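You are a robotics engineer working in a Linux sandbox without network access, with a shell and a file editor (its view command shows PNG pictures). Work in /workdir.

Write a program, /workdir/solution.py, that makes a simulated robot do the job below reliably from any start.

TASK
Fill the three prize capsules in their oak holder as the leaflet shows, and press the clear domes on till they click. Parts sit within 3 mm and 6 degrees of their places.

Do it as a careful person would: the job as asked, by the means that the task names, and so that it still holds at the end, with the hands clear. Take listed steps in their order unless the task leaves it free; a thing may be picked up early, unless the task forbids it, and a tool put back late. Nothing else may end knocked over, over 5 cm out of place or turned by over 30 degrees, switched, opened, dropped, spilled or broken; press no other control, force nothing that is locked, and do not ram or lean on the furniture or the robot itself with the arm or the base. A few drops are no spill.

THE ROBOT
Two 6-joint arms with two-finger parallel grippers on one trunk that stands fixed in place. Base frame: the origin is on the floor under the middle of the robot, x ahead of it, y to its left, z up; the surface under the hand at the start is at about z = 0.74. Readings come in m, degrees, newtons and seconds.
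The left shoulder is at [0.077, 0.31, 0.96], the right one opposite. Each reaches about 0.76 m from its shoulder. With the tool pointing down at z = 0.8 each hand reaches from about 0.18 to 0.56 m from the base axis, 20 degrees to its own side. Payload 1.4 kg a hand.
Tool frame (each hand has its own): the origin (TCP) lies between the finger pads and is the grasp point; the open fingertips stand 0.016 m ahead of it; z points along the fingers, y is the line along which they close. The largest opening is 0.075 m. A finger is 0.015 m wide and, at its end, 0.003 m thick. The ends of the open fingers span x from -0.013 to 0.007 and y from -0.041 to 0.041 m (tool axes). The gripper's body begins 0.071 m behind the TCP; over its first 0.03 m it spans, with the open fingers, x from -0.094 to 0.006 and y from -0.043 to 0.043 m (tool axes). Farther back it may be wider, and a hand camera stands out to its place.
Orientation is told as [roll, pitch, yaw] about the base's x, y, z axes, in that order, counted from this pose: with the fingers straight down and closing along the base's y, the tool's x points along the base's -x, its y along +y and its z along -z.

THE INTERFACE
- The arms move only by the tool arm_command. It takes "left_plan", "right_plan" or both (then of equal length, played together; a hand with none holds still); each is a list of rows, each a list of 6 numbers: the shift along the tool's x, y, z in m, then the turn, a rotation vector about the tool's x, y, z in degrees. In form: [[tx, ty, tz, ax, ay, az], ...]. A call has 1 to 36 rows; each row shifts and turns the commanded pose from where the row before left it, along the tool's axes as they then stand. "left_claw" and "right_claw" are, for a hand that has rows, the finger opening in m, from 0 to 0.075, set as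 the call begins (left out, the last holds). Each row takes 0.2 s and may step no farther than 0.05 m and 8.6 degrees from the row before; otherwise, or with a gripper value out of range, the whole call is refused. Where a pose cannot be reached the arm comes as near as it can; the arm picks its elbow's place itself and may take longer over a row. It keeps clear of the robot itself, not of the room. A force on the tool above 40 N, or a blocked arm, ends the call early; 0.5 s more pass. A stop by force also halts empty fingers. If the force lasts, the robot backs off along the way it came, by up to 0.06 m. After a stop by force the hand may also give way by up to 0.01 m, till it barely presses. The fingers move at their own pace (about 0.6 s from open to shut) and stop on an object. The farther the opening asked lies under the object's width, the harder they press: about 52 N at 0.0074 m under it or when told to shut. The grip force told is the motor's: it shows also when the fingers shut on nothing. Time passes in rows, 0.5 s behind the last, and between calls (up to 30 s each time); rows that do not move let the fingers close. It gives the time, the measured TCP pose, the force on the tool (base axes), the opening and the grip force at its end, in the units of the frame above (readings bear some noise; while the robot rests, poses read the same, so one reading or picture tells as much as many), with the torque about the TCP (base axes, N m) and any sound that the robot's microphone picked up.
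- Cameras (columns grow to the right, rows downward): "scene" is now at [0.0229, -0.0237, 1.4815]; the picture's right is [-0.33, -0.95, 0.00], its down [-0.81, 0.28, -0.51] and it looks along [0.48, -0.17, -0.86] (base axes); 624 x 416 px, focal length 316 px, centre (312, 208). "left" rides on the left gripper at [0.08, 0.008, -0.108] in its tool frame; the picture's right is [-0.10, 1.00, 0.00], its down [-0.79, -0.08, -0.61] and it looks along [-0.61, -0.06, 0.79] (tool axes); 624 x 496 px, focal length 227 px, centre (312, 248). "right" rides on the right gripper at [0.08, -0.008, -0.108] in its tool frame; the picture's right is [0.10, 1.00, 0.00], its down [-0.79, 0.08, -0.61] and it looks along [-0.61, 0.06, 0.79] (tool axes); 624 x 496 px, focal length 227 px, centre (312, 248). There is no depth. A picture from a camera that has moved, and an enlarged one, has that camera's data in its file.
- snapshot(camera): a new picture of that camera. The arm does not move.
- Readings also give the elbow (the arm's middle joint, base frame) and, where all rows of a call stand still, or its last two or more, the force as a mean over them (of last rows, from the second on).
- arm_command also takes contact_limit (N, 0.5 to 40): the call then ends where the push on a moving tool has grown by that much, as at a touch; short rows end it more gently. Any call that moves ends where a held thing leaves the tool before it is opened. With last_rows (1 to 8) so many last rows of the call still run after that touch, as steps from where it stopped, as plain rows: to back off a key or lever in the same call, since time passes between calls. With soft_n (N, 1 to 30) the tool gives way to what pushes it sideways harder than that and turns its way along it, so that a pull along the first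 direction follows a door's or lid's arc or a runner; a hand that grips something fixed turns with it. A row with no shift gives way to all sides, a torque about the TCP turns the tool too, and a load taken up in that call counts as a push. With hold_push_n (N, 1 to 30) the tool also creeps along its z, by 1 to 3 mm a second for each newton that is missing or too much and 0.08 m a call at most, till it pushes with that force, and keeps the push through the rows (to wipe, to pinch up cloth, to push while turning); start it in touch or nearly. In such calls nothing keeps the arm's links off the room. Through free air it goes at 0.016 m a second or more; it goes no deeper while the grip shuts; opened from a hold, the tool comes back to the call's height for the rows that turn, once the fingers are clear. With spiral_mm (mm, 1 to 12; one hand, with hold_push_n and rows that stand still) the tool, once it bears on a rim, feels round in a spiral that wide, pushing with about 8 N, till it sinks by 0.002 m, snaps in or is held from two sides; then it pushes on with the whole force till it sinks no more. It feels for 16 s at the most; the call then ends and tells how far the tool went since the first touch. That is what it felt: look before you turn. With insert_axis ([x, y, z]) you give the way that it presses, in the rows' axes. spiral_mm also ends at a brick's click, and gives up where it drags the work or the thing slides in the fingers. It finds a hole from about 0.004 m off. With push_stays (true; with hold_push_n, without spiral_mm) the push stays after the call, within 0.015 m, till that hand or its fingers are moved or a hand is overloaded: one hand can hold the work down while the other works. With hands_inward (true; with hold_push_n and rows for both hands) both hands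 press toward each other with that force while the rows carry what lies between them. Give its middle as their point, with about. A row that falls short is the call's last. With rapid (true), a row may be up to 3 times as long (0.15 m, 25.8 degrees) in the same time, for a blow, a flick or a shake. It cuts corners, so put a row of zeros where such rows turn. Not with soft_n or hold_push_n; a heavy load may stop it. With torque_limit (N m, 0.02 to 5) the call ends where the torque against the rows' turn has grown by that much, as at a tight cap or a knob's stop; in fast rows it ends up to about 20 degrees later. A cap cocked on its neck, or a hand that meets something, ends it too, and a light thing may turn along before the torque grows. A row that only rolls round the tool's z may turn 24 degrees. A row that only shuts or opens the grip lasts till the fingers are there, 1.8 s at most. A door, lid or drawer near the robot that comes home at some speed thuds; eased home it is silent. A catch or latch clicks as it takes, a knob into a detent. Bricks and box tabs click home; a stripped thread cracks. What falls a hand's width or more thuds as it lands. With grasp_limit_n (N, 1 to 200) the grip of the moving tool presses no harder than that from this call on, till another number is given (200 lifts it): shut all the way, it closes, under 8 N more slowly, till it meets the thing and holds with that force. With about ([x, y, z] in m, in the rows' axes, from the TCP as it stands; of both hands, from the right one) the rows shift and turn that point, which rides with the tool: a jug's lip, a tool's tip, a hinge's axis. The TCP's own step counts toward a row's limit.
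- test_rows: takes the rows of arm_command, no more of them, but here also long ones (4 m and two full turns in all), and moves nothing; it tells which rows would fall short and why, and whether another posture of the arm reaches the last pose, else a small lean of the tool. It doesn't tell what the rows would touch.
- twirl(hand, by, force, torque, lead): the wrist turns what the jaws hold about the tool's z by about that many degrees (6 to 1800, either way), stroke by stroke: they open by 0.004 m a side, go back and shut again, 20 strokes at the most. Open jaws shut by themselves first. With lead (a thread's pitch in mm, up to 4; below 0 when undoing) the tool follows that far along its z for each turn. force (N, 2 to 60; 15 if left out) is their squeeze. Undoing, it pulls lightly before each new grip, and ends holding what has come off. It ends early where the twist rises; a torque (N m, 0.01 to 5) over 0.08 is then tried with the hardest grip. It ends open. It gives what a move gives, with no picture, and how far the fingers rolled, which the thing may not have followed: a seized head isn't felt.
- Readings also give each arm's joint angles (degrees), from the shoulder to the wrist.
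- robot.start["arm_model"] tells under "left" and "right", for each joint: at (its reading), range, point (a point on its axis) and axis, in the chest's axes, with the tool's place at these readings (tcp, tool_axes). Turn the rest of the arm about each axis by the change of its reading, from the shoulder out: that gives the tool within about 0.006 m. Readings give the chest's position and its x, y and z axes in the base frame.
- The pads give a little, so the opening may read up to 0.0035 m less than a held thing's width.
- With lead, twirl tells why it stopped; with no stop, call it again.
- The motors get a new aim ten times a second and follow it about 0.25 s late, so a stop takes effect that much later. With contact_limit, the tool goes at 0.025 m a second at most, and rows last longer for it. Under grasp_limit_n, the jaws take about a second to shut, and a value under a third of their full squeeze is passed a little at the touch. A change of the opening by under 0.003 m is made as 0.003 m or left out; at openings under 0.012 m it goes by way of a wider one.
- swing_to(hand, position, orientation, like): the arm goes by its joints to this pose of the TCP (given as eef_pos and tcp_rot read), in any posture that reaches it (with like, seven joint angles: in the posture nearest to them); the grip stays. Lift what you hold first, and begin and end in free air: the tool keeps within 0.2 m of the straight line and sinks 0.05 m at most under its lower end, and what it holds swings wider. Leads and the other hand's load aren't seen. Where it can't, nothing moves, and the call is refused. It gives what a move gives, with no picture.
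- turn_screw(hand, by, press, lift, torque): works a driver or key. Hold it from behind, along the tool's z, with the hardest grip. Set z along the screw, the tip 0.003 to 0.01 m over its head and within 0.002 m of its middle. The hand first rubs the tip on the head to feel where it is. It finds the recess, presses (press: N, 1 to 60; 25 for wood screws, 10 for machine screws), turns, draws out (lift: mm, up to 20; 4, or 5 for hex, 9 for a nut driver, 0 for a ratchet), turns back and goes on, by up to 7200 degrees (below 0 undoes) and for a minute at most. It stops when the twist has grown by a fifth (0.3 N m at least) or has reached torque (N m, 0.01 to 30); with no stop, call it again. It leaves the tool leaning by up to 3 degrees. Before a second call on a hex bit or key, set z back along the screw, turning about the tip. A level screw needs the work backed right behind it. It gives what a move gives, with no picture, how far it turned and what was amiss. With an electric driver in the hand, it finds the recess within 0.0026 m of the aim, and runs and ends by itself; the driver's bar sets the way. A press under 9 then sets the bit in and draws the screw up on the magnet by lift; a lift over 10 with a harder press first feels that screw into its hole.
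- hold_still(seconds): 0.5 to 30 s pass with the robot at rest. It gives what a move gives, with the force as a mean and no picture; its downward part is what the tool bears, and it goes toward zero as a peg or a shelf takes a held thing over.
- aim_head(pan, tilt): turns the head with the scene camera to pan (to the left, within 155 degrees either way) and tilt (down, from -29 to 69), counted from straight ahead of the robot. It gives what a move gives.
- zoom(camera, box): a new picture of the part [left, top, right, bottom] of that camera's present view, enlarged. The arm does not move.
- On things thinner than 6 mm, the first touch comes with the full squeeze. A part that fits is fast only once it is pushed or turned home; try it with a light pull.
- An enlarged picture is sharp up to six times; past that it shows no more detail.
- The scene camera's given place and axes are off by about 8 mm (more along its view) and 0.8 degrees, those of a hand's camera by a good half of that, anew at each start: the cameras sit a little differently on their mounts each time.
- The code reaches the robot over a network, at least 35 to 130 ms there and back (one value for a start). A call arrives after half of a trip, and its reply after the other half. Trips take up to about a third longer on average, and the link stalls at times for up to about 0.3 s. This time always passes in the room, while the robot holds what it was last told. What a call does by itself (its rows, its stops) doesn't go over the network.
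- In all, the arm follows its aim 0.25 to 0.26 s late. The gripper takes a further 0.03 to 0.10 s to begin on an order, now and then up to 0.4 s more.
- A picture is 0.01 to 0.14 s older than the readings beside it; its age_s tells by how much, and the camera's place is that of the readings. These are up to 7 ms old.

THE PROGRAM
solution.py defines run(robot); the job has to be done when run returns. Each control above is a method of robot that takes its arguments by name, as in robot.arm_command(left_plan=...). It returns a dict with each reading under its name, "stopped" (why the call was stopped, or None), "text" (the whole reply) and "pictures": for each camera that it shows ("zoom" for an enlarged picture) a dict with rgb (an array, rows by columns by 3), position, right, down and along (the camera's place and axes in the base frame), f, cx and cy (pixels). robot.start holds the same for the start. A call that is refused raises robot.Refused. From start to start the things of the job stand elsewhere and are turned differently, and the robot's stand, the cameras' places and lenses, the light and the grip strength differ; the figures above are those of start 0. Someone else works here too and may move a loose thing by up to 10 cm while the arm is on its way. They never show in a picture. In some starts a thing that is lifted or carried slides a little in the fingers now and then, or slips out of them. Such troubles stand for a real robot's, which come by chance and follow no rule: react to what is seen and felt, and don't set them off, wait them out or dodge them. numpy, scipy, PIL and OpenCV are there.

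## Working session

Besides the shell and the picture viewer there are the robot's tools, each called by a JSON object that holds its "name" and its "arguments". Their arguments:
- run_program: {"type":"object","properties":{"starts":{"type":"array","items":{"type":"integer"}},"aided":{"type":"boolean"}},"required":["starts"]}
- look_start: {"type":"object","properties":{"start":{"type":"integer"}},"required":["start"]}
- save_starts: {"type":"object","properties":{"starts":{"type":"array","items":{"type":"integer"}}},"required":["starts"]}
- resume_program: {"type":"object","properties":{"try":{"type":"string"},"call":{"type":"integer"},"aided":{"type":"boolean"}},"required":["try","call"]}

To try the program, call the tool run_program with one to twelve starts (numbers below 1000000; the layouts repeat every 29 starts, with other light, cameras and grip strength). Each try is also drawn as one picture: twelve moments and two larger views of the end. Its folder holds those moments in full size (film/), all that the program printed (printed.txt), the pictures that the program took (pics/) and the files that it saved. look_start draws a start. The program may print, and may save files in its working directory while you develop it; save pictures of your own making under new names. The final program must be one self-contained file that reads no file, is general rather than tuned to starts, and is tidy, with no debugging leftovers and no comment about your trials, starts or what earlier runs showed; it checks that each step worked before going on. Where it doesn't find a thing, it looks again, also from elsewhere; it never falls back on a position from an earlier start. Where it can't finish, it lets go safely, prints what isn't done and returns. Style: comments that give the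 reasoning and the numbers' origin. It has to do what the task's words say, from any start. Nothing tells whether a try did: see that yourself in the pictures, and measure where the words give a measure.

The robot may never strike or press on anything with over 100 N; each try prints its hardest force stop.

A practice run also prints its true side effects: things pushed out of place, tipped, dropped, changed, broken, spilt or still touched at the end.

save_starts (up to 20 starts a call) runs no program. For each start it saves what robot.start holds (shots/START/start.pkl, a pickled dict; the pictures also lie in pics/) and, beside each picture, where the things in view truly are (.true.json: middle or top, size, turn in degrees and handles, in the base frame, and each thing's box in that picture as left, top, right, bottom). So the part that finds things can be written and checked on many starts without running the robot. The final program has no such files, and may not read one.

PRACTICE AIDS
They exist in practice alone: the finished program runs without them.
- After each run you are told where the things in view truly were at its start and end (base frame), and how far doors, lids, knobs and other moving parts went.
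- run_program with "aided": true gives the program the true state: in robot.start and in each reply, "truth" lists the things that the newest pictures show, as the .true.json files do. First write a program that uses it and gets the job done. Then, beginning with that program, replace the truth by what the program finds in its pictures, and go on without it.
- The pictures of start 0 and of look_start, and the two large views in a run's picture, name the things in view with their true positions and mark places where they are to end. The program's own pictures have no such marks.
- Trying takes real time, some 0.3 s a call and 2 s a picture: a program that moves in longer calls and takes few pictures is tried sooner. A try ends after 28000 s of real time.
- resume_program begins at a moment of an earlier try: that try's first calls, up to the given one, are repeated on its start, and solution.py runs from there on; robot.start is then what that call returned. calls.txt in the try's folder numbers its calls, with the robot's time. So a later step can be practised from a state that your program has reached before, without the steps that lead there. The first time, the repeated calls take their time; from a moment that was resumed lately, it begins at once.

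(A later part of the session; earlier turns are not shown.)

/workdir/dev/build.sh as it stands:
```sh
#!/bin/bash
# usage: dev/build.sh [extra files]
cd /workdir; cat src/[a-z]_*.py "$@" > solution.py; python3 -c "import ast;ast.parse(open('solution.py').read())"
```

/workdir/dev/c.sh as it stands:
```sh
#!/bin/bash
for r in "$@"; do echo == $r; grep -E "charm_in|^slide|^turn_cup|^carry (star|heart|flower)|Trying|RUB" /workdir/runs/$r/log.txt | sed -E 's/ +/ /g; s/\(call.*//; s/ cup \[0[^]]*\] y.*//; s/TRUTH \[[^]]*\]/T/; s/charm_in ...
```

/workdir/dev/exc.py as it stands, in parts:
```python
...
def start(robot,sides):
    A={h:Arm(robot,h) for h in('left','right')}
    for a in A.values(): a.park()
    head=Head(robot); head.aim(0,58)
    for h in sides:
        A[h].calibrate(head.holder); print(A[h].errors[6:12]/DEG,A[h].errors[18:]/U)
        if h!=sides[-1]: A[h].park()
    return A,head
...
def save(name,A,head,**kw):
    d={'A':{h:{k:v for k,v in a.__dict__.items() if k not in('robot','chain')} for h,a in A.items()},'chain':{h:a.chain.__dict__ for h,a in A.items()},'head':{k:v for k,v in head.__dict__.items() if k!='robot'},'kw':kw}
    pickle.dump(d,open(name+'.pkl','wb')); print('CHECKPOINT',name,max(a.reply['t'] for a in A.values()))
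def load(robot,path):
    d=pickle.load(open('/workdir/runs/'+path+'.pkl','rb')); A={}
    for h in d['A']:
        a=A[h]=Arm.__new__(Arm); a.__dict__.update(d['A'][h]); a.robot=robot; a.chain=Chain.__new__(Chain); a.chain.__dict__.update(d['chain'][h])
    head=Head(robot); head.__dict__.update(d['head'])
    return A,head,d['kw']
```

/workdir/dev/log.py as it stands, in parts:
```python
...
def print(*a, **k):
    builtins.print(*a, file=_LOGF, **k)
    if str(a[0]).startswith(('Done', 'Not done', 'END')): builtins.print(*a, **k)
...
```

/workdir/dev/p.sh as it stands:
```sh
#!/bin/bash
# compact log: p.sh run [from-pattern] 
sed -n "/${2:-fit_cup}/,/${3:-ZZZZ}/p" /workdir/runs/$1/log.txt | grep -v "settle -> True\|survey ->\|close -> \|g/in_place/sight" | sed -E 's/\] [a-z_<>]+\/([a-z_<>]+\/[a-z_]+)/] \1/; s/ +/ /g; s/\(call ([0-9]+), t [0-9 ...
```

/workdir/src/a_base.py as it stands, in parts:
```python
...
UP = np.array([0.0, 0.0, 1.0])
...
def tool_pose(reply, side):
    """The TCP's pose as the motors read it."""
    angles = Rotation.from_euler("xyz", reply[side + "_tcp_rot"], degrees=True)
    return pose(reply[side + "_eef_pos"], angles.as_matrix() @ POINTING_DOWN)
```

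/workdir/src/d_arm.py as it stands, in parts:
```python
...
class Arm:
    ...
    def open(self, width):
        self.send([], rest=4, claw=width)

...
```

{"name": "run_program", "arguments": {"starts": [9,23,10,8,17], "aided": true}}

```text
start 9: the program ran to its end; ended at 1149 s after 611 calls; force stops 0; side effects: none; picture: runs/030_start9/film.png
truly, at the start (base frame, m): capsule cup middle [0.37, 0.144, 0.754], turned -18.0 degrees; puffy star charm middle [0.585, 0.124, 0.746], turned 17.0 degrees; capsule cup middle [0.515, 0.2, 0.754], turned -42.0 degrees; puffy heart charm middle [0.414, -0.015, 0.746], turned 159.0 degrees; capsule cup middle [0.589, 0.37, 0.754], turned 12.0 degrees; puffy flower charm middle [0.631, -0.036, 0.746], turned 149.0 degrees; capsule dome middle [0.503, -0.216, 0.754], turned 133.0 degrees; capsule dome middle [0.61, 0.039, 0.754], turned 142.0 degrees; capsule dome middle [0.397, -0.119, 0.754], turned -133.0 degrees; dispenser tube middle [0.505, 0.395, 0.781], turned -90.0 degrees; gumball bead middle [0.425, 0.445, 0.764], turned -90.0 degrees; puffy butterfly charm middle [0.551, -0.01, 0.746], turned -78.0 degrees; gumball bead middle [0.425, 0.495, 0.764], turned -90.0 degrees; bead rest middle [0.425, 0.495, 0.747], turned -90.0 degrees; dispenser lid middle [0.505, 0.47, 0.746], turned -90.0 degrees; gumball bead middle [0.425, 0.545, 0.764], turned -90.0 degrees
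truly, at the end (base frame, m): capsule cup middle [0.461, 0.094, 0.765], turned -29.0 degrees; puffy star charm middle [0.463, 0.093, 0.76], turned -90.0 degrees; capsule cup middle [0.46, 0.019, 0.765], turned -58.0 degrees; puffy heart charm middle [0.457, 0.022, 0.76], turned -86.0 degrees; capsule cup middle [0.46, -0.055, 0.765], turned 14.0 degrees; puffy flower charm middle [0.46, -0.054, 0.76], turned -84.0 degrees; capsule dome middle [0.461, 0.094, 0.787], turned 169.0 degrees; capsule dome middle [0.46, -0.055, 0.787], turned 137.0 degrees; capsule dome middle [0.46, 0.019, 0.787], turned -124.0 degrees; gumball bead middle [0.425, 0.495, 0.764], turned -90.0 degrees; gumball bead middle [0.425, 0.545, 0.764], turned -90.0 degrees; gumball bead middle [0.425, 0.445, 0.764], turned -90.0 degrees; bead rest middle [0.425, 0.495, 0.747], turned -90.0 degrees; dispenser tube middle [0.505, 0.395, 0.781], turned -90.0 degrees; catch cup middle [0.505, 0.545, 0.749], turned -90.0 degrees; dispenser lid middle [0.505, 0.47, 0.746], turned -90.0 degrees
Done: three capsules are filled and clicked shut.
END calls 611 t 1148.6 cpu 158

start 23: the program crashed; ended at 677 s after 355 calls; force stops 0; side effects: none; picture: runs/030_start23/film.png
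truly, at the start (base frame, m): capsule cup middle [0.546, 0.274, 0.754], turned -63.0 degrees; puffy star charm middle [0.655, -0.207, 0.746], turned 99.0 degrees; capsule cup middle [0.395, 0.252, 0.754], turned -146.0 degrees; puffy heart charm middle [0.61, 0.1, 0.746], turned -13.0 degrees; capsule cup middle [0.393, 0.047, 0.754], turned 153.0 degrees; puffy flower charm middle [0.565, 0.132, 0.746], turned -7.0 degrees; capsule dome middle [0.668, -0.006, 0.754], turned 129.0 degrees; capsule dome middle [0.469, -0.087, 0.754], turned 94.0 degrees; capsule dome middle [0.565, -0.134, 0.754], turned -173.0 degrees; dispenser tube middle [0.555, 0.445, 0.781], turned -90.0 degrees; gumball bead middle [0.475, 0.495, 0.764], turned -90.0 degrees; gumball bead middle [0.475, 0.545, 0.764], turned -90.0 degrees; puffy butterfly charm middle [0.601, 0.04, 0.746], turned -78.0 degrees; bead rest middle [0.475, 0.545, 0.747], turned -90.0 degrees
truly, at the end (base frame, m): capsule cup middle [0.51, 0.144, 0.765], turned -80.0 degrees; puffy star charm middle [0.511, 0.145, 0.76], turned -88.0 degrees; capsule cup middle [0.511, 0.071, 0.765], turned -179.0 degrees; puffy heart charm middle [0.511, 0.07, 0.76], turned -89.0 degrees; capsule cup middle [0.51, -0.005, 0.765], turned 139.0 degrees; puffy flower charm middle [0.565, 0.132, 0.746], turned -7.0 degrees; capsule dome middle [0.668, -0.006, 0.754], turned 129.0 degrees; capsule dome middle [0.469, -0.087, 0.754], turned 94.0 degrees; capsule dome middle [0.565, -0.134, 0.754], turned -173.0 degrees; puffy butterfly charm middle [0.601, 0.04, 0.746], turned -78.0 degrees; gumball bead middle [0.475, 0.545, 0.764], turned -90.0 degrees; gumball bead middle [0.475, 0.495, 0.764], turned -90.0 degrees; gumball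 bead middle [0.475, 0.595, 0.764], turned -90.0 degrees; bead rest middle [0.475, 0.545, 0.747], turned -90.0 degrees; dispenser tube middle [0.555, 0.445, 0.781], turned -90.0 degrees; dispenser lid middle [0.555, 0.52, 0.746], turned -90.0 degrees
main
  File "<frozen runpy>", line 88, in _run_code
  File "solution.py", line 1958, in run
    try: _run(Spy(robot))
         ~~~~^^^^^^^^^^^^
  File "solution.py", line 1867, in run
    if not job.achieve(step, arguments):
           ~~~~~~~~~~~^^^^^^^^^^^^^^^^^
  File "solution.py", line 1922, in g
    n = STATE['calls']; r = f(*a, **k); STATE['n'] = STATE['calls'] - n
                            ~^^^^^^^^^
  File "solution.py", line 1850, in achieve
    if step(*arguments):
       ~~~~^^^^^^^^^^^^
  File "solution.py", line 1701, in fit_charm
    self.deliver(self.find(charm), shifted(seat, UP * CUP_HEIGHT), self.put_charm)
                 ~~~~~~~~~^^^^^^^
  File "solution.py", line 1491, in find
    self.room.things = things_in(view, self.room.holder, self.room.things, self.doubted())
                       ~~~~~~~~~^^^^^^^^^^^^^^^^^^^^^^^^^^^^^^^^^^^^^^^^^^^^^^^^^^^^^^^^^^
  File "solution.py", line 1083, in things_in
    finds = [(credit(shape, *find), find[1]) for find in coloured_finds(hidden, shape, holder)]
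                                                         ~~~~~~~~~~~~~~^^^^^^^^^^^^^^^^^^^^^^^
  File "solution.py", line 1032, in coloured_finds
    finds.append(max((search(seen, showing(shape, place), guess, 8 * MM, 1 * MM)
                 ~~~^^^^^^^^^^^^^^^^^^^^^^^^^^^^^^^^^^^^^^^^^^^^^^^^^^^^^^^^^^^^
                      for guess in variants(place, yaws=yaws)), key=lambda find: find[0]))
                      ^^^^^^^^^^^^^^^^^^^^^^^^^^^^^^^^^^^^^^^^^^^^^^^^^^^^^^^^^^^^^^^^^^^
  File "solution.py", line 1032, in <genexpr>
    finds.append(max((search(seen, showing(shape, place), guess, 8 * MM, 1 * MM)
                      ~~~~~~^^^^^^^^^^^^^^^^^^^^^^^^^^^^^^^^^^^^^^^^^^^^^^^^^^^^
  File "solution.py", line 530, in search
    known = view.shows(pixels) * sample(view.uncovered(in_front), pixels)
                                 ~~~~~~^^^^^^^^^^^^^^^^^^^^^^^^^^^^^^^^^^
  File "solution.py", line 375, in sample
    return cv2.remap(image, (pixels - 0.5).astype(np.float32), None, cv2.INTER_LINEAR,
           ~~~~~~~~~^^^^^^^^^^^^^^^^^^^^^^^^^^^^^^^^^^^^^^^^^^^^^^^^^^^^^^^^^^^^^^^^^^
                     borderMode=cv2.BORDER_REPLICATE)
                     ^^^^^^^^^^^^^^^^^^^^^^^^^^^^^^^^
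cv2.error: OpenCV(4.12.0) /io/opencv/modules/imgproc/src/imgwarp.cpp:1703: error: (-215:Assertion failed) !_map1.empty() in function 'remap'

start 10: the program ran to its end; ended at 934 s after 512 calls; force stops 0; side effects: none; picture: runs/030_start10/film.png
truly, at the start (base frame, m): capsule cup middle [0.578, 0.283, 0.754], turned -81.0 degrees; puffy star charm middle [0.36, 0.31, 0.746], turned -13.0 degrees; capsule cup middle [0.651, -0.001, 0.754], turned -21.0 degrees; puffy heart charm middle [0.669, 0.188, 0.746], turned 7.0 degrees; capsule cup middle [0.542, 0.387, 0.754], turned -171.0 degrees; puffy flower charm middle [0.382, 0.16, 0.746], turned -77.0 degrees; capsule dome middle [0.432, -0.133, 0.754], turned -168.0 degrees; capsule dome middle [0.511, -0.074, 0.754], turned 86.0 degrees; capsule dome middle [0.578, -0.104, 0.754], turned 74.0 degrees; puffy butterfly charm middle [0.601, 0.09, 0.746], turned -78.0 degrees
truly, at the end (base frame, m): capsule cup middle [0.511, 0.194, 0.765], turned -90.0 degrees; puffy star charm middle [0.513, 0.194, 0.76], turned -87.0 degrees; capsule cup middle [0.511, 0.119, 0.765], turned -19.0 degrees; puffy heart charm middle [0.512, 0.12, 0.76], turned -90.0 degrees; capsule cup middle [0.511, 0.044, 0.765], turned 149.0 degrees; puffy flower charm middle [0.51, 0.045, 0.76], turned -94.0 degrees; capsule dome middle [0.511, 0.194, 0.787], turned -131.0 degrees; capsule dome middle [0.511, 0.119, 0.787], turned 107.0 degrees; capsule dome middle [0.511, 0.044, 0.787], turned 91.0 degrees; gumball bead middle [0.475, 0.545, 0.764], turned -90.0 degrees; gumball bead middle [0.475, 0.595, 0.764], turned -90.0 degrees; bead rest middle [0.475, 0.595, 0.747], turned -90.0 degrees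; gumball bead middle [0.475, 0.645, 0.764], turned -90.0 degrees; dispenser tube middle [0.555, 0.495, 0.781], turned -90.0 degrees; dispenser lid middle [0.555, 0.57, 0.746], turned -90.0 degrees; catch cup middle [0.555, 0.645, 0.749], turned -90.0 degrees
Done: three capsules are filled and clicked shut.
END calls 512 t 934.4 cpu 127

start 8: the program ran to its end; ended at 548 s after 281 calls; force stops 3, the hardest at 40 N; side effects: dispenser tube tipped; dispenser tube was pushed out of place; picture: runs/030_start8/film.png
truly, at the start (base frame, m): capsule cup middle [0.423, 0.043, 0.754], turned -169.0 degrees; puffy star charm middle [0.446, -0.208, 0.746], turned -53.0 degrees; capsule cup middle [0.367, 0.173, 0.754], turned 110.0 degrees; puffy heart charm middle [0.636, -0.005, 0.746], turned -90.0 degrees; capsule cup middle [0.572, 0.208, 0.754], turned -55.0 degrees; puffy flower charm middle [0.52, 0.141, 0.746], turned -36.0 degrees; capsule dome middle [0.456, -0.268, 0.754], turned 66.0 degrees; capsule dome middle [0.623, -0.394, 0.754], turned 155.0 degrees; capsule dome middle [0.427, -0.089, 0.754], turned 51.0 degrees; gumball bead middle [0.475, 0.395, 0.764], turned -90.0 degrees; gumball bead middle [0.475, 0.445, 0.764], turned -90.0 degrees; bead rest middle [0.475, 0.445, 0.747], turned -90.0 degrees; dispenser lid middle [0.555, 0.42, 0.746], turned -90.0 degrees; gumball bead middle [0.475, 0.495, 0.764], turned -90.0 degrees; puffy butterfly charm middle [0.601, -0.06, 0.746], turned -78.0 degrees; catch cup middle [0.555, 0.495, 0.749], turned -90.0 degrees
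truly, at the end (base frame, m): capsule cup middle [0.51, 0.044, 0.765], turned -174.0 degrees; puffy star charm middle [0.511, 0.046, 0.76], turned -90.0 degrees; capsule cup middle [0.51, -0.031, 0.765], turned 96.0 degrees; puffy heart charm middle [0.317, -0.017, 0.746], turned -100.0 degrees; capsule cup middle [0.51, -0.105, 0.765], turned -87.0 degrees; puffy flower charm middle [0.52, 0.141, 0.746], turned -36.0 degrees; capsule dome middle [0.456, -0.268, 0.754], turned 66.0 degrees; capsule dome middle [0.623, -0.394, 0.754], turned 155.0 degrees; capsule dome middle [0.427, -0.089, 0.754], turned 51.0 degrees; gumball bead middle [0.475, 0.495, 0.764], turned -90.0 degrees; gumball bead middle [0.475, 0.445, 0.764], turned -90.0 degrees; bead rest middle [0.475, 0.445, 0.747], turned -90.0 degrees; gumball bead middle [0.475, 0.395, 0.764], turned -90.0 degrees; catch cup middle [0.555, 0.495, 0.749], turned -90.0 degrees; dispenser lid middle [0.555, 0.42, 0.746], turned -90.0 degrees
Not done: the heart in the green cup, and what comes after it.
END calls 281 t 547.6 cpu 86

start 17: the program ran to its end; ended at 800 s after 411 calls; force stops 0; side effects: none; picture: runs/030_start17/film.png
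truly, at the start (base frame, m): capsule cup middle [0.56, 0.232, 0.754], turned -35.0 degrees; puffy star charm middle [0.639, -0.153, 0.746], turned -128.0 degrees; capsule cup middle [0.433, 0.169, 0.754], turned 47.0 degrees; puffy heart charm middle [0.628, 0.11, 0.746], turned 164.0 degrees; capsule cup middle [0.469, 0.297, 0.754], turned -47.0 degrees; puffy flower charm middle [0.563, 0.082, 0.746], turned -107.0 degrees; capsule dome middle [0.439, -0.148, 0.754], turned -76.0 degrees; capsule dome middle [0.513, -0.135, 0.754], turned 109.0 degrees; capsule dome middle [0.617, -0.306, 0.754], turned 154.0 degrees; gumball bead middle [0.475, 0.495, 0.764], turned -90.0 degrees; gumball bead middle [0.475, 0.445, 0.764], turned -90.0 degrees; gumball bead middle [0.475, 0.545, 0.764], turned -90.0 degrees; bead rest middle [0.475, 0.495, 0.747], turned -90.0 degrees; dispenser tube middle [0.555, 0.395, 0.781], turned -90.0 degrees; dispenser lid middle [0.555, 0.47, 0.746], turned -90.0 degrees; catch cup middle [0.555, 0.545, 0.749], turned -90.0 degrees
truly, at the end (base frame, m): capsule cup middle [0.51, 0.095, 0.765], turned -47.0 degrees; puffy star charm middle [0.511, 0.095, 0.76], turned -90.0 degrees; capsule cup middle [0.509, 0.02, 0.765], turned 0.0 degrees; puffy heart charm middle [0.507, 0.025, 0.764], turned -50.0 degrees; capsule cup middle [0.51, -0.055, 0.765], turned -83.0 degrees; puffy flower charm middle [0.563, 0.082, 0.746], turned -107.0 degrees; capsule dome middle [0.439, -0.148, 0.754], turned -76.0 degrees; capsule dome middle [0.513, -0.135, 0.754], turned 109.0 degrees; capsule dome middle [0.617, -0.306, 0.754], turned 154.0 degrees; gumball bead middle [0.475, 0.495, 0.764], turned -90.0 degrees; gumball bead middle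 [0.475, 0.545, 0.764], turned -90.0 degrees; gumball bead middle [0.475, 0.445, 0.764], turned -90.0 degrees; bead rest middle [0.475, 0.495, 0.747], turned -90.0 degrees; dispenser tube middle [0.555, 0.395, 0.781], turned -90.0 degrees; dispenser lid middle [0.555, 0.47, 0.746], turned -90.0 degrees; catch cup middle [0.555, 0.545, 0.749], turned -90.0 degrees
Not done: the heart in the green cup, and what comes after it.
END calls 411 t 800.1 cpu 106
```

```bash
cd /workdir && dev/c.sh 030_start9 030_start10 030_start17; grep -E "Trying|!!|^slide|^turn_cup|set_down|press" runs/030_start9/log.txt | cut -c1-120 | tail -8
```

```text
== 030_start9
slide [-25. 0.] heart 
carry star at [583.9 121.7 740. ] put_charm left cost 1.3 lean 24 goal [457.7 94.4] yaw 3 
 [54] hand:  [-4.4 -0.6] yaw 11.0 T yaw 11 tilt 0
slide [4.4 0.6] pink cup 
 [58] hand:  [-0.6 -1.7] yaw 11.0 T yaw 11 tilt 0
slide [0.6 1.7] pink cup 
 [62] hand:  [ 1.1 -0.6] yaw 11.0 T yaw 10 tilt 0
turn_cup -11.0 
 [66] hand:  [ 1.1 -0.8] yaw 0.0 T yaw -1 tilt 0
 [68] head:  [ 1.1 -1.1] yaw -0.0 T yaw -1 tilt 0
carry heart at [384.7 -15.6 740. ] put_charm left cost 1.4 lean 20 goal [456.7 19.4] yaw -15 
 [79] hand:  [-1.4 -1.8] yaw -3.0 T yaw -4 tilt 0
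slide [1.4 1.8] green cup 
 [83] hand:  [-0.8 -1.6] yaw -3.0 T yaw -4 tilt 0
slide [0.8 1.6] green cup 
 [87] hand:  [ 1.2 -1. ] yaw -3.0 T yaw -4 tilt 0
 [89] head:  [ 1.8 -0.6] yaw -3.0 T yaw -4 tilt 0
carry flower at [627.2 -37.6 740. ] put_charm right cost 4.6 lean 36 goal [455.8 -55.6] yaw -52 
 [100] hand:  [-0.7 1.4] yaw -51.0 T yaw -50 tilt 0 cup [0.459, -0.055, 0.765] 
turn_cup 51.0 
 [104] hand:  [-2.1 0.2] yaw 1.0 T yaw 1 tilt 0
slide [ 2.1 -0.2] blue cup 
 [108] hand:  [-2.9 -1.6] yaw 1.0 T yaw 1 tilt 0
slide [2.9 1.6] blue cup 
 [112] hand:  [-0.9 -0.8] yaw 1.0 T yaw 1 tilt 0
 [114] head:  [-0.9 -0.8] yaw 1.0 T yaw 1 tilt 0
== 030_start10
carry star at [368.2 302.7 740. ] put_charm left cost 0.7 lean 20 goal [515.9 184.8] yaw -0 
 [47] hand:  [ 2.7 -0.2] yaw 3.0 T yaw 3 tilt 0
slide [-2.7 0.2] pink cup 
 [51] hand:  [ 1.1 -0.5] yaw 3.0 T yaw 3 tilt 0
 [53] head:  [ 1.2 -0.5] yaw 3.0 T yaw 3 tilt 0
carry heart at [675.1 174.5 740. ] put_charm left cost 3.9 lean 36 goal [514.3 109.8] yaw 7 
 [64] hand: rel
turn_cup -8.0 
 [68] hand:  [ 0.3 -0.5] yaw 1.0 T yaw 1 tilt 0
 [70] head:  [ 0.5 -0.6] yaw 1.0 T yaw 1 tilt 0
carry flower at [387.8 151.9 740. ] put_charm left cost 0.3 lean 20 goal [512.6 34.9] yaw -4 
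 [81] hand:  [-2. 0.1] yaw -3.0 T yaw -4 tilt 0
slide [ 2. -0.1] blue cup 
 [85] hand:  [-2.7 1. ] yaw -3.0 T yaw -4 tilt 0
slide [ 2.7 -1. ] blue cup 
 [89] hand:  [-0.5 0. ] yaw -3.0 T yaw -4 tilt 0
 [91] head:  [-0.3 -0.2] yaw -3.0 T yaw -4 tilt 0
== 030_start17
carry star at [ 654.5 -144.8 740. ] put_charm right cost 2.4 lean 36 goal [525.4 101.7] yaw -3 
 [47] hand:  [ 0.2 -0.7] yaw -4.0 T yaw -4 tilt 0
turn_cup 4.0 
 [51] hand:  [ 0.3 -0.5] yaw 0.0 T yaw 0 tilt 0
 [53] head:  [ 0.3 -0.1] yaw 0.0 T yaw 0 tilt 0
carry heart at [643.6 117.5 740. ] put_charm left cost 3.5 lean 32 goal [525.7 26.7] yaw -10 
 [64] hand:  [1.2 0. ] yaw 46.0 T yaw 45 tilt 90
turn_cup -46.0 
 [68] hand:  [6. 1.5] yaw -153.0 T yaw -1 tilt 90
slide [-6. -1.5] green cup 
Trying again: the fingertips don't get to the heart
 [73] hand:  [5.4 1.5] yaw -173.0 T yaw 2 tilt 90
slide [-5.4 -1.5] green cup 
Trying again: the fingertips don't get to the heart
 [78] hand:  [-2.3 0.6] yaw 6.0 T yaw 8 tilt 90
slide [ 2.3 -0.6] green cup 
Trying again: the fingertips don't get to the heart
 [83] hand:  [-2.7 0.4] yaw 16.0 T yaw 11 tilt 90
slide [ 2.7 -0.4] green cup 
Trying again: the fingertips don't get to the heart
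 [88] hand:  [-2.7 0.6] yaw 16.0 T yaw 11 tilt 90
slide [ 2.7 -0.6] green cup 
Trying again: the fingertips don't get to the heart
 [93] hand:  [3.4 1.7] yaw -169.0 T yaw 12 tilt 90
slide [-3.4 -1.7] green cup 
Trying again: the fingertips don't get to the heart
 [98] hand:  [-0.8 3.6] yaw -133.0 T yaw 41 tilt 133
slide [ 0.8 -3.6] green cup 
Trying again: the fingertips don't get to the heart
 [103] hand:  [-0.6 3.8] yaw -132.0 T yaw 41 tilt 135
slide [ 0.6 -3.8] green cup 
Trying again: the fingertips don't get to the heart
slide [ 2.1 -0.2] blue cup  (call 421, t 776, cpu 121)
slide [2.9 1.6] blue cup  (call 442, t 810, cpu 123)
   !! call 507 arm_command None ['heard: snap']
   press -> True n 7 clicks 1
   !! call 551 arm_command None ['heard: snap']
   press -> True n 6 clicks 2
   !! call 606 arm_command None ['heard: snap']
   press -> True n 5 clicks 1
```

```bash
cd /workdir && dev/p.sh 030_start8 "fit_charm heart" | head -70; echo; dev/p.sh 030_start23 "fit_charm flower" | head -20; grep "survey ->" runs/030_start23/log.txt
```

```text
achieve == fit_charm heart green cup #200
 in_place -> True TRUTH [0.51, -0.031, 0.765] yaw 186 tilt 0 cup TRUTH [0.51, -0.031, 0.765] yaw 186 tilt 0
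 filled -> False
 [55] g/close_up heart sup 0.79 vis 1.00 off [ -0.1 -0.1 -0. 0. -0. -179.2] at [638. -14.5 740. ] yaw 0.8
 loop [0.]
 close_up -> yaw 0.8 TRUTH [0.636, -0.005, 0.746] yaw 0 tilt 0
carry heart at [638. -14.5 740. ] put_charm left cost 3.1 lean 36 goal [511.8 -39.6] yaw 3 #205
 [56] hover/sight heart sup 0.89 vis 1.00 off [ 4.1 -3.9 -1. -0.1 0.1 -1.7] at [642.1 -18.5 739. ] yaw -0.9
 !! call 212 arm_command stopped in row 5 (left hand): the force on the tool passed its limit at 40 N (the readings are from after the stop); the comm
Trying again: the left arm was stopped: stopped in row 5 (left hand): the force on the tool passed its limit at 40 N (the readings are from after the 
 !! call 213 arm_command stopped in row 8 (left hand): the arm was blocked; the commanded pose is now the measured one ['stopped in row 8 (left hand):
Trying again: the left arm was stopped: stopped in row 8 (left hand): the arm was blocked; the commanded pose is now the measured one
 in_place -> True TRUTH [0.51, -0.031, 0.765] yaw 186 tilt 0 cup TRUTH [0.51, -0.031, 0.765] yaw 186 tilt 0
 filled -> False
 [58] g/close_up heart sup 0.77 vis 1.00 off [ -0.1 -0.2 -0. 0. 0. -178.3] at [638. -14.6 740. ] yaw 1.7
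 loop [-0.]
 close_up -> yaw 1.7 TRUTH [0.636, -0.005, 0.746] yaw 0 tilt 0
carry heart at [638. -14.6 740. ] put_charm left cost 3.1 lean 36 goal [511.8 -39.6] yaw 3 #219
 [59] hover/sight heart sup 0.89 vis 1.00 off [ 6.1 -4. -0.3 0.1 0.2 -3.1] at [644.1 -18.6 739.6] yaw -1.5
 !! call 225 arm_command stopped in row 3 (left hand): the force on the tool passed its limit at 40 N (the readings are from after the stop); the comm
Trying again: the left arm was stopped: stopped in row 3 (left hand): the force on the tool passed its limit at 40 N (the readings are from after the 
 !! call 226 arm_command stopped in row 8 (left hand): the arm was blocked; the commanded pose is now the measured one ['stopped in row 8 (left hand):
Trying again: the left arm was stopped: stopped in row 8 (left hand): the arm was blocked; the commanded pose is now the measured one
 in_place -> True TRUTH [0.51, -0.031, 0.765] yaw 186 tilt 0 cup TRUTH [0.51, -0.031, 0.765] yaw 186 tilt 0
 filled -> False
 [61] g/close_up heart sup 0.78 vis 1.00 off [ -0.1 -0.1 -0. 0. -0. -179.9] at [637.9 -14.5 740. ] yaw 0.1
 loop [0.]
 close_up -> yaw 0.1 TRUTH [0.636, -0.005, 0.746] yaw 0 tilt 0
carry heart at [637.9 -14.5 740. ] put_charm left cost 3.2 lean 36 goal [511.8 -39.6] yaw 3 #232
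 [62] hover/sight heart sup 0.87 vis 1.00 off [ 6. -4.2 -0.8 0. 0.1 -1. ] at [643.9 -18.7 739.2] yaw -0.9
 !! call 238 arm_command stopped in row 4 (left hand): the arm was blocked (hand on something outside); the commanded pose is now the measured one ['s
Trying again: the left arm was stopped: stopped in row 4 (left hand): the arm was blocked (hand on something outside); the commanded pose is now the m
 !! call 239 arm_command stopped in row 8 (left hand): the arm was blocked; the commanded pose is now the measured one ['stopped in row 8 (left hand):
Trying again: the left arm was stopped: stopped in row 8 (left hand): the arm was blocked; the commanded pose is now the measured one
 in_place -> True TRUTH [0.51, -0.031, 0.765] yaw 186 tilt 0 cup TRUTH [0.51, -0.031, 0.765] yaw 186 tilt 0
 filled -> False
 [64] g/close_up heart sup 0.83 vis 1.00 off [ 0.2 0.1 -0. 0. -0. -179.5] at [638.3 -14.3 740. ] yaw 0.5
 loop [0.]
 close_up -> yaw 0.5 TRUTH [0.636, -0.005, 0.746] yaw 0 tilt 0
carry heart at [638.3 -14.3 740. ] put_charm left cost 3.2 lean 36 goal [511.8 -39.6] yaw 3 #245
 [65] hover/sight heart sup 0.89 vis 1.00 off [ 3.7 -3.6 -0.6 0.1 0.2 -1.7] at [641.9 -17.9 739.3] yaw -1.1
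 !! call 252 arm_command stopped in row 3 (left hand): the force on the tool passed its limit at 40 N (the readings are from after the stop); the comm
Trying again: the left arm was stopped: stopped in row 3 (left hand): the force on the tool passed its limit at 40 N (the readings are from after the 
 !! call 253 arm_command stopped in row 8 (left hand): the arm was blocked; the commanded pose is now the measured one ['stopped in row 8 (left hand):
Trying again: the left arm was stopped: stopped in row 8 (left hand): the arm was blocked; the commanded pose is now the measured one
 in_place -> True TRUTH [0.51, -0.031, 0.765] yaw 186 tilt 0 cup TRUTH [0.51, -0.031, 0.765] yaw 186 tilt 0
 filled -> False
 [67] g/close_up heart sup 0.80 vis 1.00 off [ 0.1 -0. -0. 0. -0. -179. ] at [638.1 -14.4 740. ] yaw 1.0
 loop [0.]
 close_up -> yaw 1.0 TRUTH [0.636, -0.005, 0.746] yaw 0 tilt 0
carry heart at [638.1 -14.4 740. ] put_charm left cost 3.1 lean 36 goal [511.8 -39.6] yaw 3 #259
 [68] hover/sight heart sup 0.89 vis 1.00 off [ 3.4 -3.4 -1.2 -0. 0.1 -1.9] at [641.6 -17.8 738.8] yaw -0.8
 !! call 269 arm_command stopped in row 1 (left hand): the arm was blocked; the commanded pose is now the measured one ['stopped in row 1 (left hand):
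 [69] held/in_hand heart sup 0.96 vis 0.69 off [10.9 0.1 1.5 -0.2 -4.9 -1.3] at [10.9 0.1 1.5] yaw 38.8
Trying again: the left arm was stopped: stopped in row 1 (left hand): the arm was blocked; the commanded pose is now the measured one
Not done: the heart in the green cup, and what comes after it.
END calls 281 t 547.6 cpu 86

achieve == fit_charm flower blue cup #338
 in_place -> True TRUTH [0.51, -0.005, 0.765] yaw 229 tilt 0 cup TRUTH [0.51, -0.005, 0.765] yaw 229 tilt 0
 filled -> False
END calls 355 t 676.5 cpu 108
   survey -> pink(519,280) blue(369,50) green(369,255) star(639,-197) heart(587,108) flower(542,139) dome(647,2) dome(546,-128) dome(449,-82) tube(526,452)
   survey -> pink(519,280) blue(369,51) green(368,255) star(639,-197) heart(587,108) flower(542,139) dome(647,2) dome(546,-128) dome(449,-82) tube(526,452)
   survey -> pink(519,280) blue(369,50) green(369,255) star(639,-197) heart(587,108) flower(542,139) dome(647,2) dome(546,-128) dome(449,-82) tube(526,452)
   survey -> pink(519,280) blue(369,50) green(369,255) star(639,-197) heart(587,108) flower(542,139) dome(647,2) dome(546,-128) dome(449,-82) tube(526,452) dome(732,-78)
   survey -> blue(369,50) green(369,255) star(639,-197) heart(586,108) flower(492,-7) dome(647,2) dome(546,-128) dome(449,-82) tube(526,452)
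   survey -> blue(369,50) green(317,-32) star(639,-197) heart(586,108) flower(491,-7) dome(647,2) dome(546,-128) dome(449,-82) tube(526,452) dome(735,-81)
   survey -> blue(369,50) star(639,-197) heart(587,108) flower(491,-7) dome(647,2) dome(546,-128) dome(449,-82) tube(526,452)
   survey -> star(639,-197) heart(586,108) dome(647,2) dome(546,-128) dome(449,-82) tube(526,452)
   survey -> star(351,-1) heart(587,108) dome(647,2) dome(449,-82) dome(546,-128) tube(526,452)
   survey -> heart(587,108) dome(647,2) dome(546,-128) dome(449,-82) tube(526,452)
   survey -> dome(647,2) dome(546,-128) dome(449,-82) tube(526,452)
   survey -> dome(647,2) tube(526,452) dome(546,-127) dome(448,-82)
```

View /workdir/runs/030_start8/film.png

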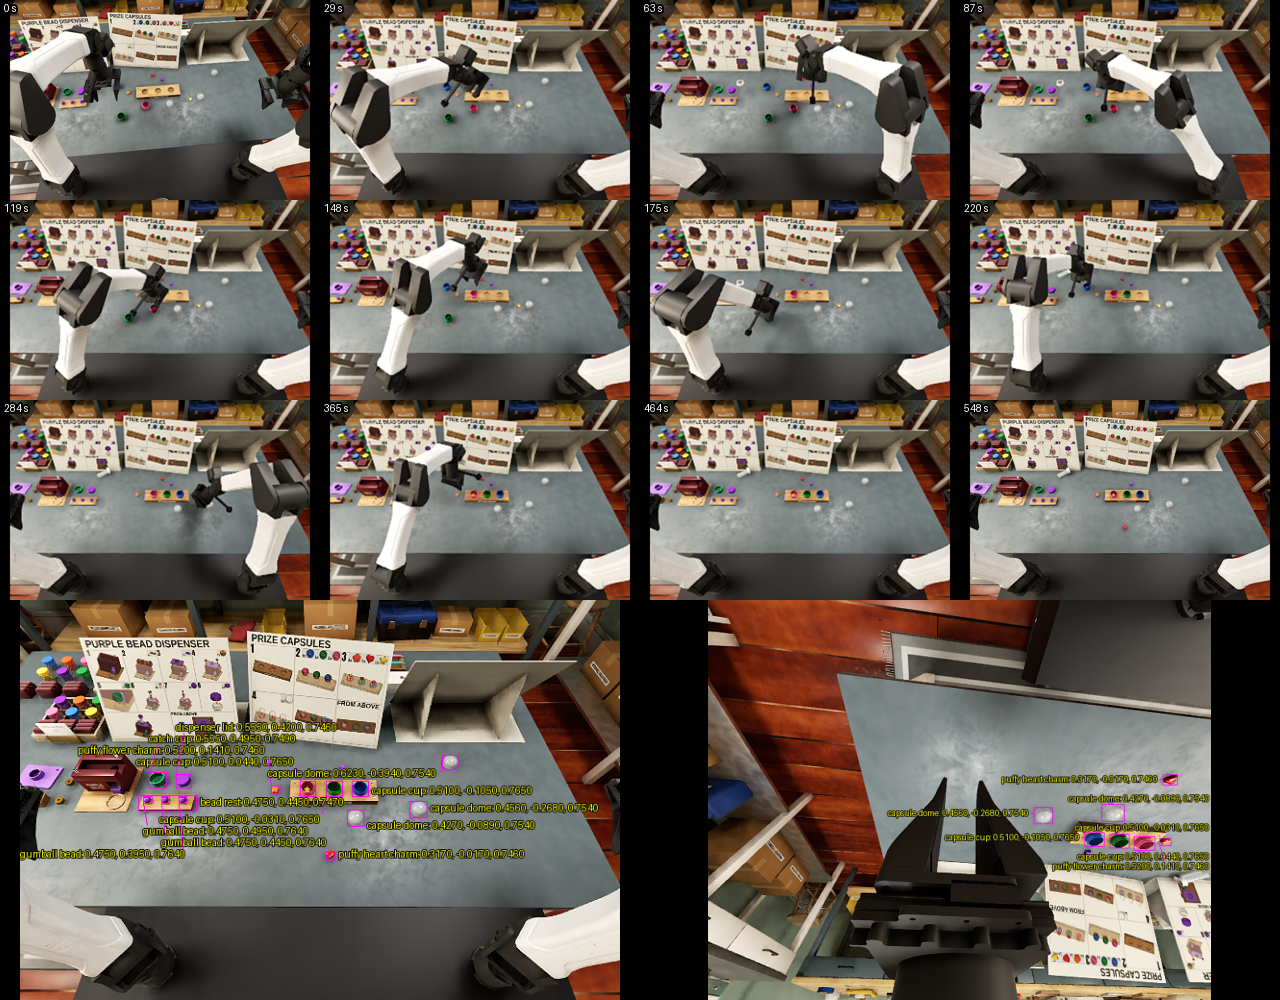

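```bash
cd /workdir && ls runs/030_start8 runs/030_start8/film; grep -nE "^ *(20[6-9]|21[0-4]|26[4-9])\b" runs/030_start8/calls.txt | cut -c1-400; grep "survey ->" runs/030_start8/log.txt | head -8; grep -E "^carry" runs/030_start8/log.txt; grep -m2 "!! call 21[23]" runs/030_start8/log.txt
```

```text
runs/030_start8:
calls.txt
film
film.png
log.pkl
log.txt
pics
printed.txt
room.pkl
solution.py

runs/030_start8/film:
00_0s.png
01_29s.png
02_63s.png
03_87s.png
04_119s.png
05_148s.png
06_175s.png
07_220s.png
08_284s.png
09_365s.png
10_464s.png
11_548s.png
206:206 387.1 s arm_command
207:207 389.3 s arm_command
208:208 390.3 s hold_still
209:209 390.4 s zoom
210:210 392.8 s arm_command
211:211 394.4 s arm_command
212:212 395.9 s arm_command
213:213 398.6 s arm_command
214:214 406.2 s arm_command
264:264 512.1 s arm_command
265:265 513.7 s arm_command
266:266 516.7 s arm_command
267:267 518.5 s arm_command
268:268 519.3 s arm_command
269:269 520.0 s arm_command
   survey -> pink(424,34) blue(575,198) green(369,165) star(447,-218) heart(638,-14) flower(525,133) dome(624,-404) dome(612,369) dome(428,-98) dome(453,-278)
   survey -> pink(424,34) blue(575,198) green(369,164) star(447,-218) heart(638,-14) flower(525,133) dome(624,-404) dome(612,368) dome(454,-278) dome(428,-98)
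   survey -> pink(424,34) blue(575,198) green(369,165) star(447,-218) heart(638,-14) flower(525,133) dome(623,-404) dome(612,368) dome(428,-98) dome(454,-278)
   survey -> pink(424,34) blue(575,197) green(369,165) star(447,-218) heart(638,-14) flower(525,133) dome(624,-404) dome(612,368) dome(428,-98) dome(454,-278)
   survey -> blue(575,198) green(369,165) star(447,-218) heart(638,-14) flower(525,133) dome(624,-404) dome(612,369) dome(454,-278) dome(428,-98)
   survey -> blue(575,197) star(447,-218) heart(638,-14) flower(524,133) dome(624,-404) dome(612,369) dome(455,-278) dome(428,-98)
   survey -> star(446,-218) heart(638,-14) flower(525,133) dome(624,-404) dome(453,-277) dome(427,-98)
   survey -> heart(638,-14) flower(525,133) dome(623,-404) dome(454,-278) dome(428,-98)
carry pink cup at [424.7  34.4 740. ] put_cup left cost 0.7 lean 20 goal [512.2  35.4] yaw 6  (call 57, t 97, cpu 32)
carry green cup at [369.6 165.4 740. ] put_cup left cost 0.9 lean 20 goal [511.8 -39.6] yaw -13  (call 84, t 156, cpu 39)
carry blue cup at [575.3 198.  740. ] put_cup left cost 1.4 lean 28 goal [ 511.5 -114.6] yaw -31  (call 113, t 210, cpu 48)
carry star at [ 446.5 -217.8  740. ] put_charm right cost 1.5 lean 28 goal [512.2  35.4] yaw 9  (call 146, t 270, cpu 59)
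carry heart at [638.  -14.5 740. ] put_charm left cost 3.1 lean 36 goal [511.8 -39.6] yaw 3  (call 205, t 375, cpu 69)
carry heart at [638.  -14.6 740. ] put_charm left cost 3.1 lean 36 goal [511.8 -39.6] yaw 3  (call 219, t 406, cpu 73)
carry heart at [637.9 -14.5 740. ] put_charm left cost 3.2 lean 36 goal [511.8 -39.6] yaw 3  (call 232, t 435, cpu 76)
carry heart at [638.3 -14.3 740. ] put_charm left cost 3.2 lean 36 goal [511.8 -39.6] yaw 3  (call 245, t 464, cpu 80)
carry heart at [638.1 -14.4 740. ] put_charm left cost 3.1 lean 36 goal [511.8 -39.6] yaw 3  (call 259, t 494, cpu 85)
   !! call 212 arm_command stopped in row 5 (left hand): the force on the tool passed its limit at 40 N (the readings are from after the stop); the commanded pose is now the measured one ['stopped in row 5 (left hand): the force on the tool passed its limit at 40 N (the readings are from after the stop); the commanded pose is now the measured one']
   !! call 213 arm_command stopped in row 8 (left hand): the arm was blocked; the commanded pose is now the measured one ['stopped in row 8 (left hand): the arm was blocked; the commanded pose is now the measured one']
```

```bash
cd /workdir && cat > dev/ex11.py <<'EOF'

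def run(robot):
    np.set_printoptions(linewidth=200, suppress=True, precision=3)
    r = robot.start
    def show(r): print({k[5:]: v for k, v in r.items() if k.startswith('left_')}, r.get('stopped'))
    show(r)
    p = robot.zoom(camera='scene', box=[200, 40, 440, 200])
    robot.snapshot(camera='left')
    T = tool_pose(r, 'left')
    for k in range(5):
        step = T[:3, :3].T @ (-UP * 0.004)
        r = robot.arm_command(left_plan=[[*map(float, step), 0, 0, 0]] + [[0] * 6] * 3); show(r)
    p = robot.zoom(camera='scene', box=[200, 40, 440, 200])
    robot.snapshot(camera='left')
EOF
dev/build.sh dev/ex11.py
```

```text
(no output)
```

{"name": "resume_program", "arguments": {"try": "030_start8", "call": 211}}

```text
start 8: the program ran to its end; ended at 402 s after 9 calls; force stops 0; side effects: dispenser tube tipped; dispenser tube was pushed out of place; picture: runs/031_start8/film.png
truly, at the start (base frame, m): capsule cup middle [0.423, 0.043, 0.754], turned -169.0 degrees; puffy star charm middle [0.446, -0.208, 0.746], turned -53.0 degrees; capsule cup middle [0.367, 0.173, 0.754], turned 110.0 degrees; puffy heart charm middle [0.636, -0.005, 0.746], turned -90.0 degrees; capsule cup middle [0.572, 0.208, 0.754], turned -55.0 degrees; puffy flower charm middle [0.52, 0.141, 0.746], turned -36.0 degrees; capsule dome middle [0.456, -0.268, 0.754], turned 66.0 degrees; capsule dome middle [0.623, -0.394, 0.754], turned 155.0 degrees; capsule dome middle [0.427, -0.089, 0.754], turned 51.0 degrees; gumball bead middle [0.475, 0.395, 0.764], turned -90.0 degrees; gumball bead middle [0.475, 0.445, 0.764], turned -90.0 degrees; bead rest middle [0.475, 0.445, 0.747], turned -90.0 degrees; dispenser lid middle [0.555, 0.42, 0.746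], turned -90.0 degrees; gumball bead middle [0.475, 0.495, 0.764], turned -90.0 degrees; puffy butterfly charm middle [0.601, -0.06, 0.746], turned -78.0 degrees; catch cup middle [0.555, 0.495, 0.749], turned -90.0 degrees
truly, at the end (base frame, m): capsule cup middle [0.51, 0.044, 0.765], turned -174.0 degrees; puffy star charm middle [0.511, 0.046, 0.76], turned -90.0 degrees; capsule cup middle [0.51, -0.031, 0.765], turned 96.0 degrees; puffy heart charm middle [0.636, -0.005, 0.746], turned -90.0 degrees; capsule cup middle [0.51, -0.105, 0.765], turned -87.0 degrees; puffy flower charm middle [0.52, 0.141, 0.746], turned -36.0 degrees; capsule dome middle [0.456, -0.268, 0.754], turned 66.0 degrees; capsule dome middle [0.623, -0.394, 0.754], turned 155.0 degrees; capsule dome middle [0.427, -0.089, 0.754], turned 51.0 degrees; puffy butterfly charm middle [0.601, -0.06, 0.746], turned -78.0 degrees; capsule leaflet middle [0.809, 0.02, 0.873], turned -99.0 degrees; dispenser tube middle [0.68, 0.368, 0.757], turned -145.0 degrees; gumball bead middle [0.475, 0.395, 0.764], turned -90.0 degrees; dispenser lid middle [0.555, 0.42, 0.746], turned -90.0 degrees
{'eef_pos': [0.6275, -0.0115, 0.7717], 'tcp_rot': [-0.4, -39.5, -39.5], 'force': [-5.9, 3.0, 2.4], 'mean force': [-7.59, 4.17, 2.17], 'wrist_torque': [0.06, 0.02, 0.03], 'grip_width': 0.0351, 'finger_force': 0.1, 'joint angles': [27.3, 79.6, 0.0, 29.3, 32.4, 81.9, -9.5], 'elbow': [0.308, 0.1721, 1.008]} None
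{'eef_pos': [0.632, -0.0137, 0.7742], 'tcp_rot': [-0.1, -40.7, -39.7], 'force': [-0.9, -0.1, -1.1], 'mean force': [-1.0, 0.31, 0.36], 'wrist_torque': [-0.01, 0.04, 0.01], 'grip_width': 0.0351, 'finger_force': 0.0, 'joint angles': [27.3, 80.1, 0.0, 28.1, 31.8, 81.9, -9.5], 'elbow': [0.3091, 0.172, 1.0051]} None
{'eef_pos': [0.6352, -0.0151, 0.7764], 'tcp_rot': [0.2, -41.6, -39.9], 'force': [-0.9, -0.6, 0.6], 'mean force': [-0.77, 0.62, 0.08], 'wrist_torque': [0.02, 0.01, 0.02], 'grip_width': 0.0351, 'finger_force': 0.1, 'joint angles': [27.3, 80.1, 0.0, 28.1, 30.9, 81.9, -9.5], 'elbow': [0.3091, 0.172, 1.0051]} None
{'eef_pos': [0.6332, -0.0137, 0.7712], 'tcp_rot': [0.1, -41.1, -39.8], 'force': [-7.4, 4.3, 2.1], 'mean force': [-7.47, 3.76, 2.15], 'wrist_torque': [0.02, -0.05, 0.01], 'grip_width': 0.0351, 'finger_force': 0.1, 'joint angles': [27.2, 79.8, 0.0, 29.6, 30.1, 81.8, -9.5], 'elbow': [0.3089, 0.1719, 1.0071]} None
{'eef_pos': [0.6335, -0.0136, 0.771], 'tcp_rot': [0.1, -41.1, -39.8], 'force': [-6.9, 4.4, 3.0], 'mean force': [-6.46, 3.21, 3.17], 'wrist_torque': [0.06, -0.01, 0.02], 'grip_width': 0.0351, 'finger_force': 0.2, 'joint angles': [27.2, 80.0, 0.0, 29.3, 30.3, 81.8, -9.5], 'elbow': [0.309, 0.1719, 1.0057]} None
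{'eef_pos': [0.6326, -0.0138, 0.77], 'tcp_rot': [0.1, -41.1, -39.8], 'force': [-12.4, 7.1, 6.2], 'mean force': [-12.01, 6.28, 6.37], 'wrist_torque': [0.09, -0.01, 0.02], 'grip_width': 0.0351, 'finger_force': 0.1, 'joint angles': [27.3, 79.6, 0.0, 30.3, 29.7, 81.8, -9.5], 'elbow': [0.3089, 0.1721, 1.008]} None
```

```bash
cd /workdir && ls runs/031_start8/pics; python3 -c "
from PIL import Image
import glob
f=sorted(glob.glob('runs/031_start8/pics/*zoom*.png'))[-2:]+sorted(glob.glob('runs/031_start8/pics/*left*.png'))[-2:]
print(f)
W=Image.new('RGB',(1248,912))
for i,x in enumerate(f): W.paste(Image.open(x),(624*(i%2),416*(i//2)))
W.save('tmp/m.png')"
```

```text
248_zoom.json
248_zoom.png
249_left.json
249_left.png
255_zoom.json
255_zoom.png
256_left.json
256_left.png
['runs/031_start8/pics/248_zoom.png', 'runs/031_start8/pics/255_zoom.png', 'runs/031_start8/pics/249_left.png', 'runs/031_start8/pics/256_left.png']
```

View /workdir/tmp/m.png

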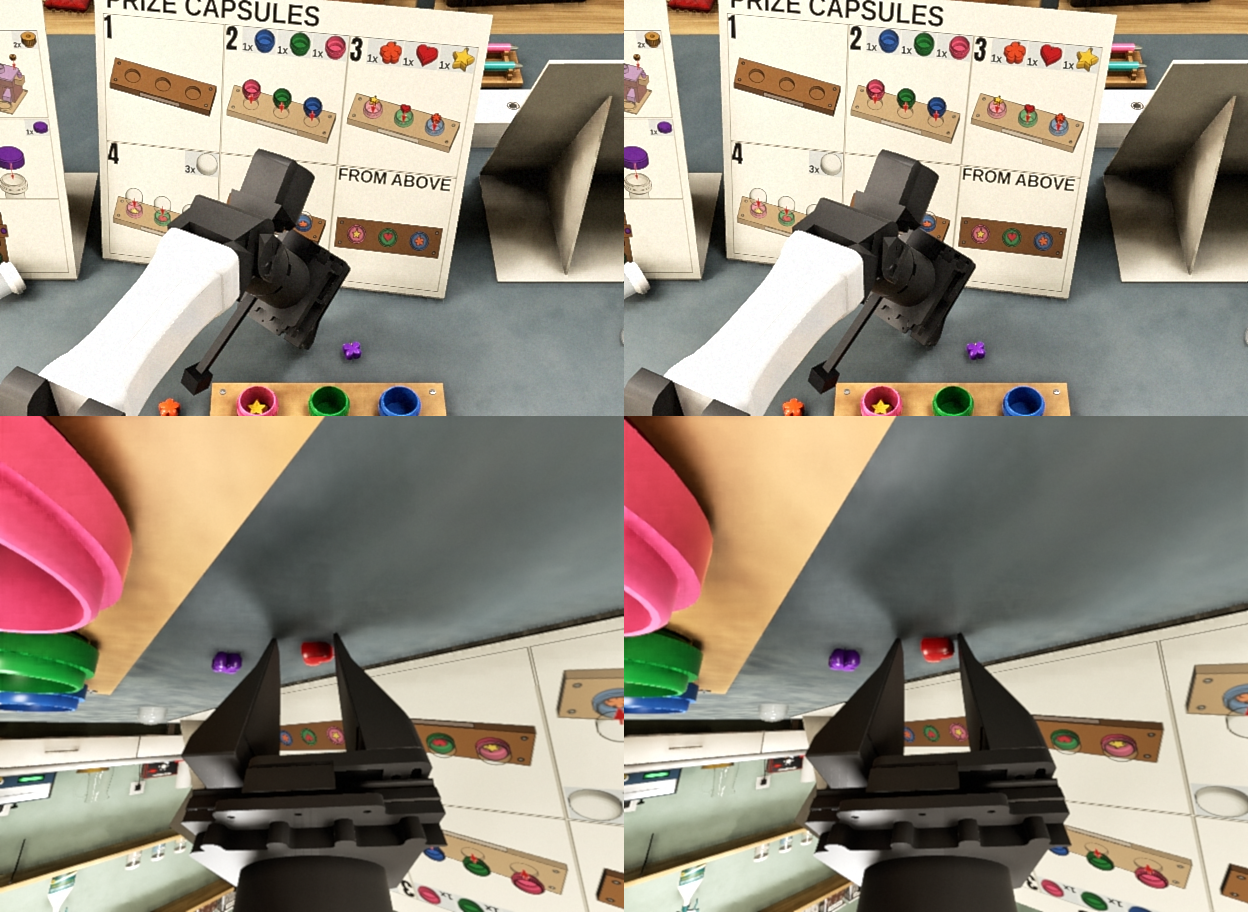

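```bash
cd /workdir && python3 -c "
import pickle
s=pickle.load(open('shots/8/start.pkl','rb'))
print(s['arm_model']['left']['range'], s['arm_model']['left']['at'])"
cat > dev/ex11.py <<'EOF'

def run(robot):
    r = robot.start
    def show(r): print(r['left_eef_pos'], r['left_tcp_rot'], r['left_mean force'], r['left_wrist_torque'], r['left_joint angles'], r.get('stopped'))
    T = tool_pose(r, 'left')
    step = T[:3, :3].T @ (-UP * 0.005)
    print(robot.test_rows(left_plan=[[*map(float, step), 0, 0, 0]] * 8)['text'])
    for k in range(8):
        r = robot.arm_command(left_plan=[[*map(float, step), 0, 0, 0]] + [[0] * 6] * 3); show(r)
        if r['stopped']: break
    print(r['text'])
    robot.zoom(camera='left', box=[208, 150, 416, 315])
    for k in range(8):
        r = robot.arm_command(left_plan=[[*map(float, -step * 2), 0, 0, 0]] + [[0] * 6] * 3); show(r)
EOF
dev/build.sh dev/ex11.py
```

```text
[[-148.0, 173.0], [-88.0, 118.0], [0.0, 0.0], [2.0, 175.0], [-88.0, 88.0], [2.0, 178.0], [-118.0, 118.0]] [19.83, 18.54, 0.0, 87.21, 73.58, 90.17, 19.68]
```

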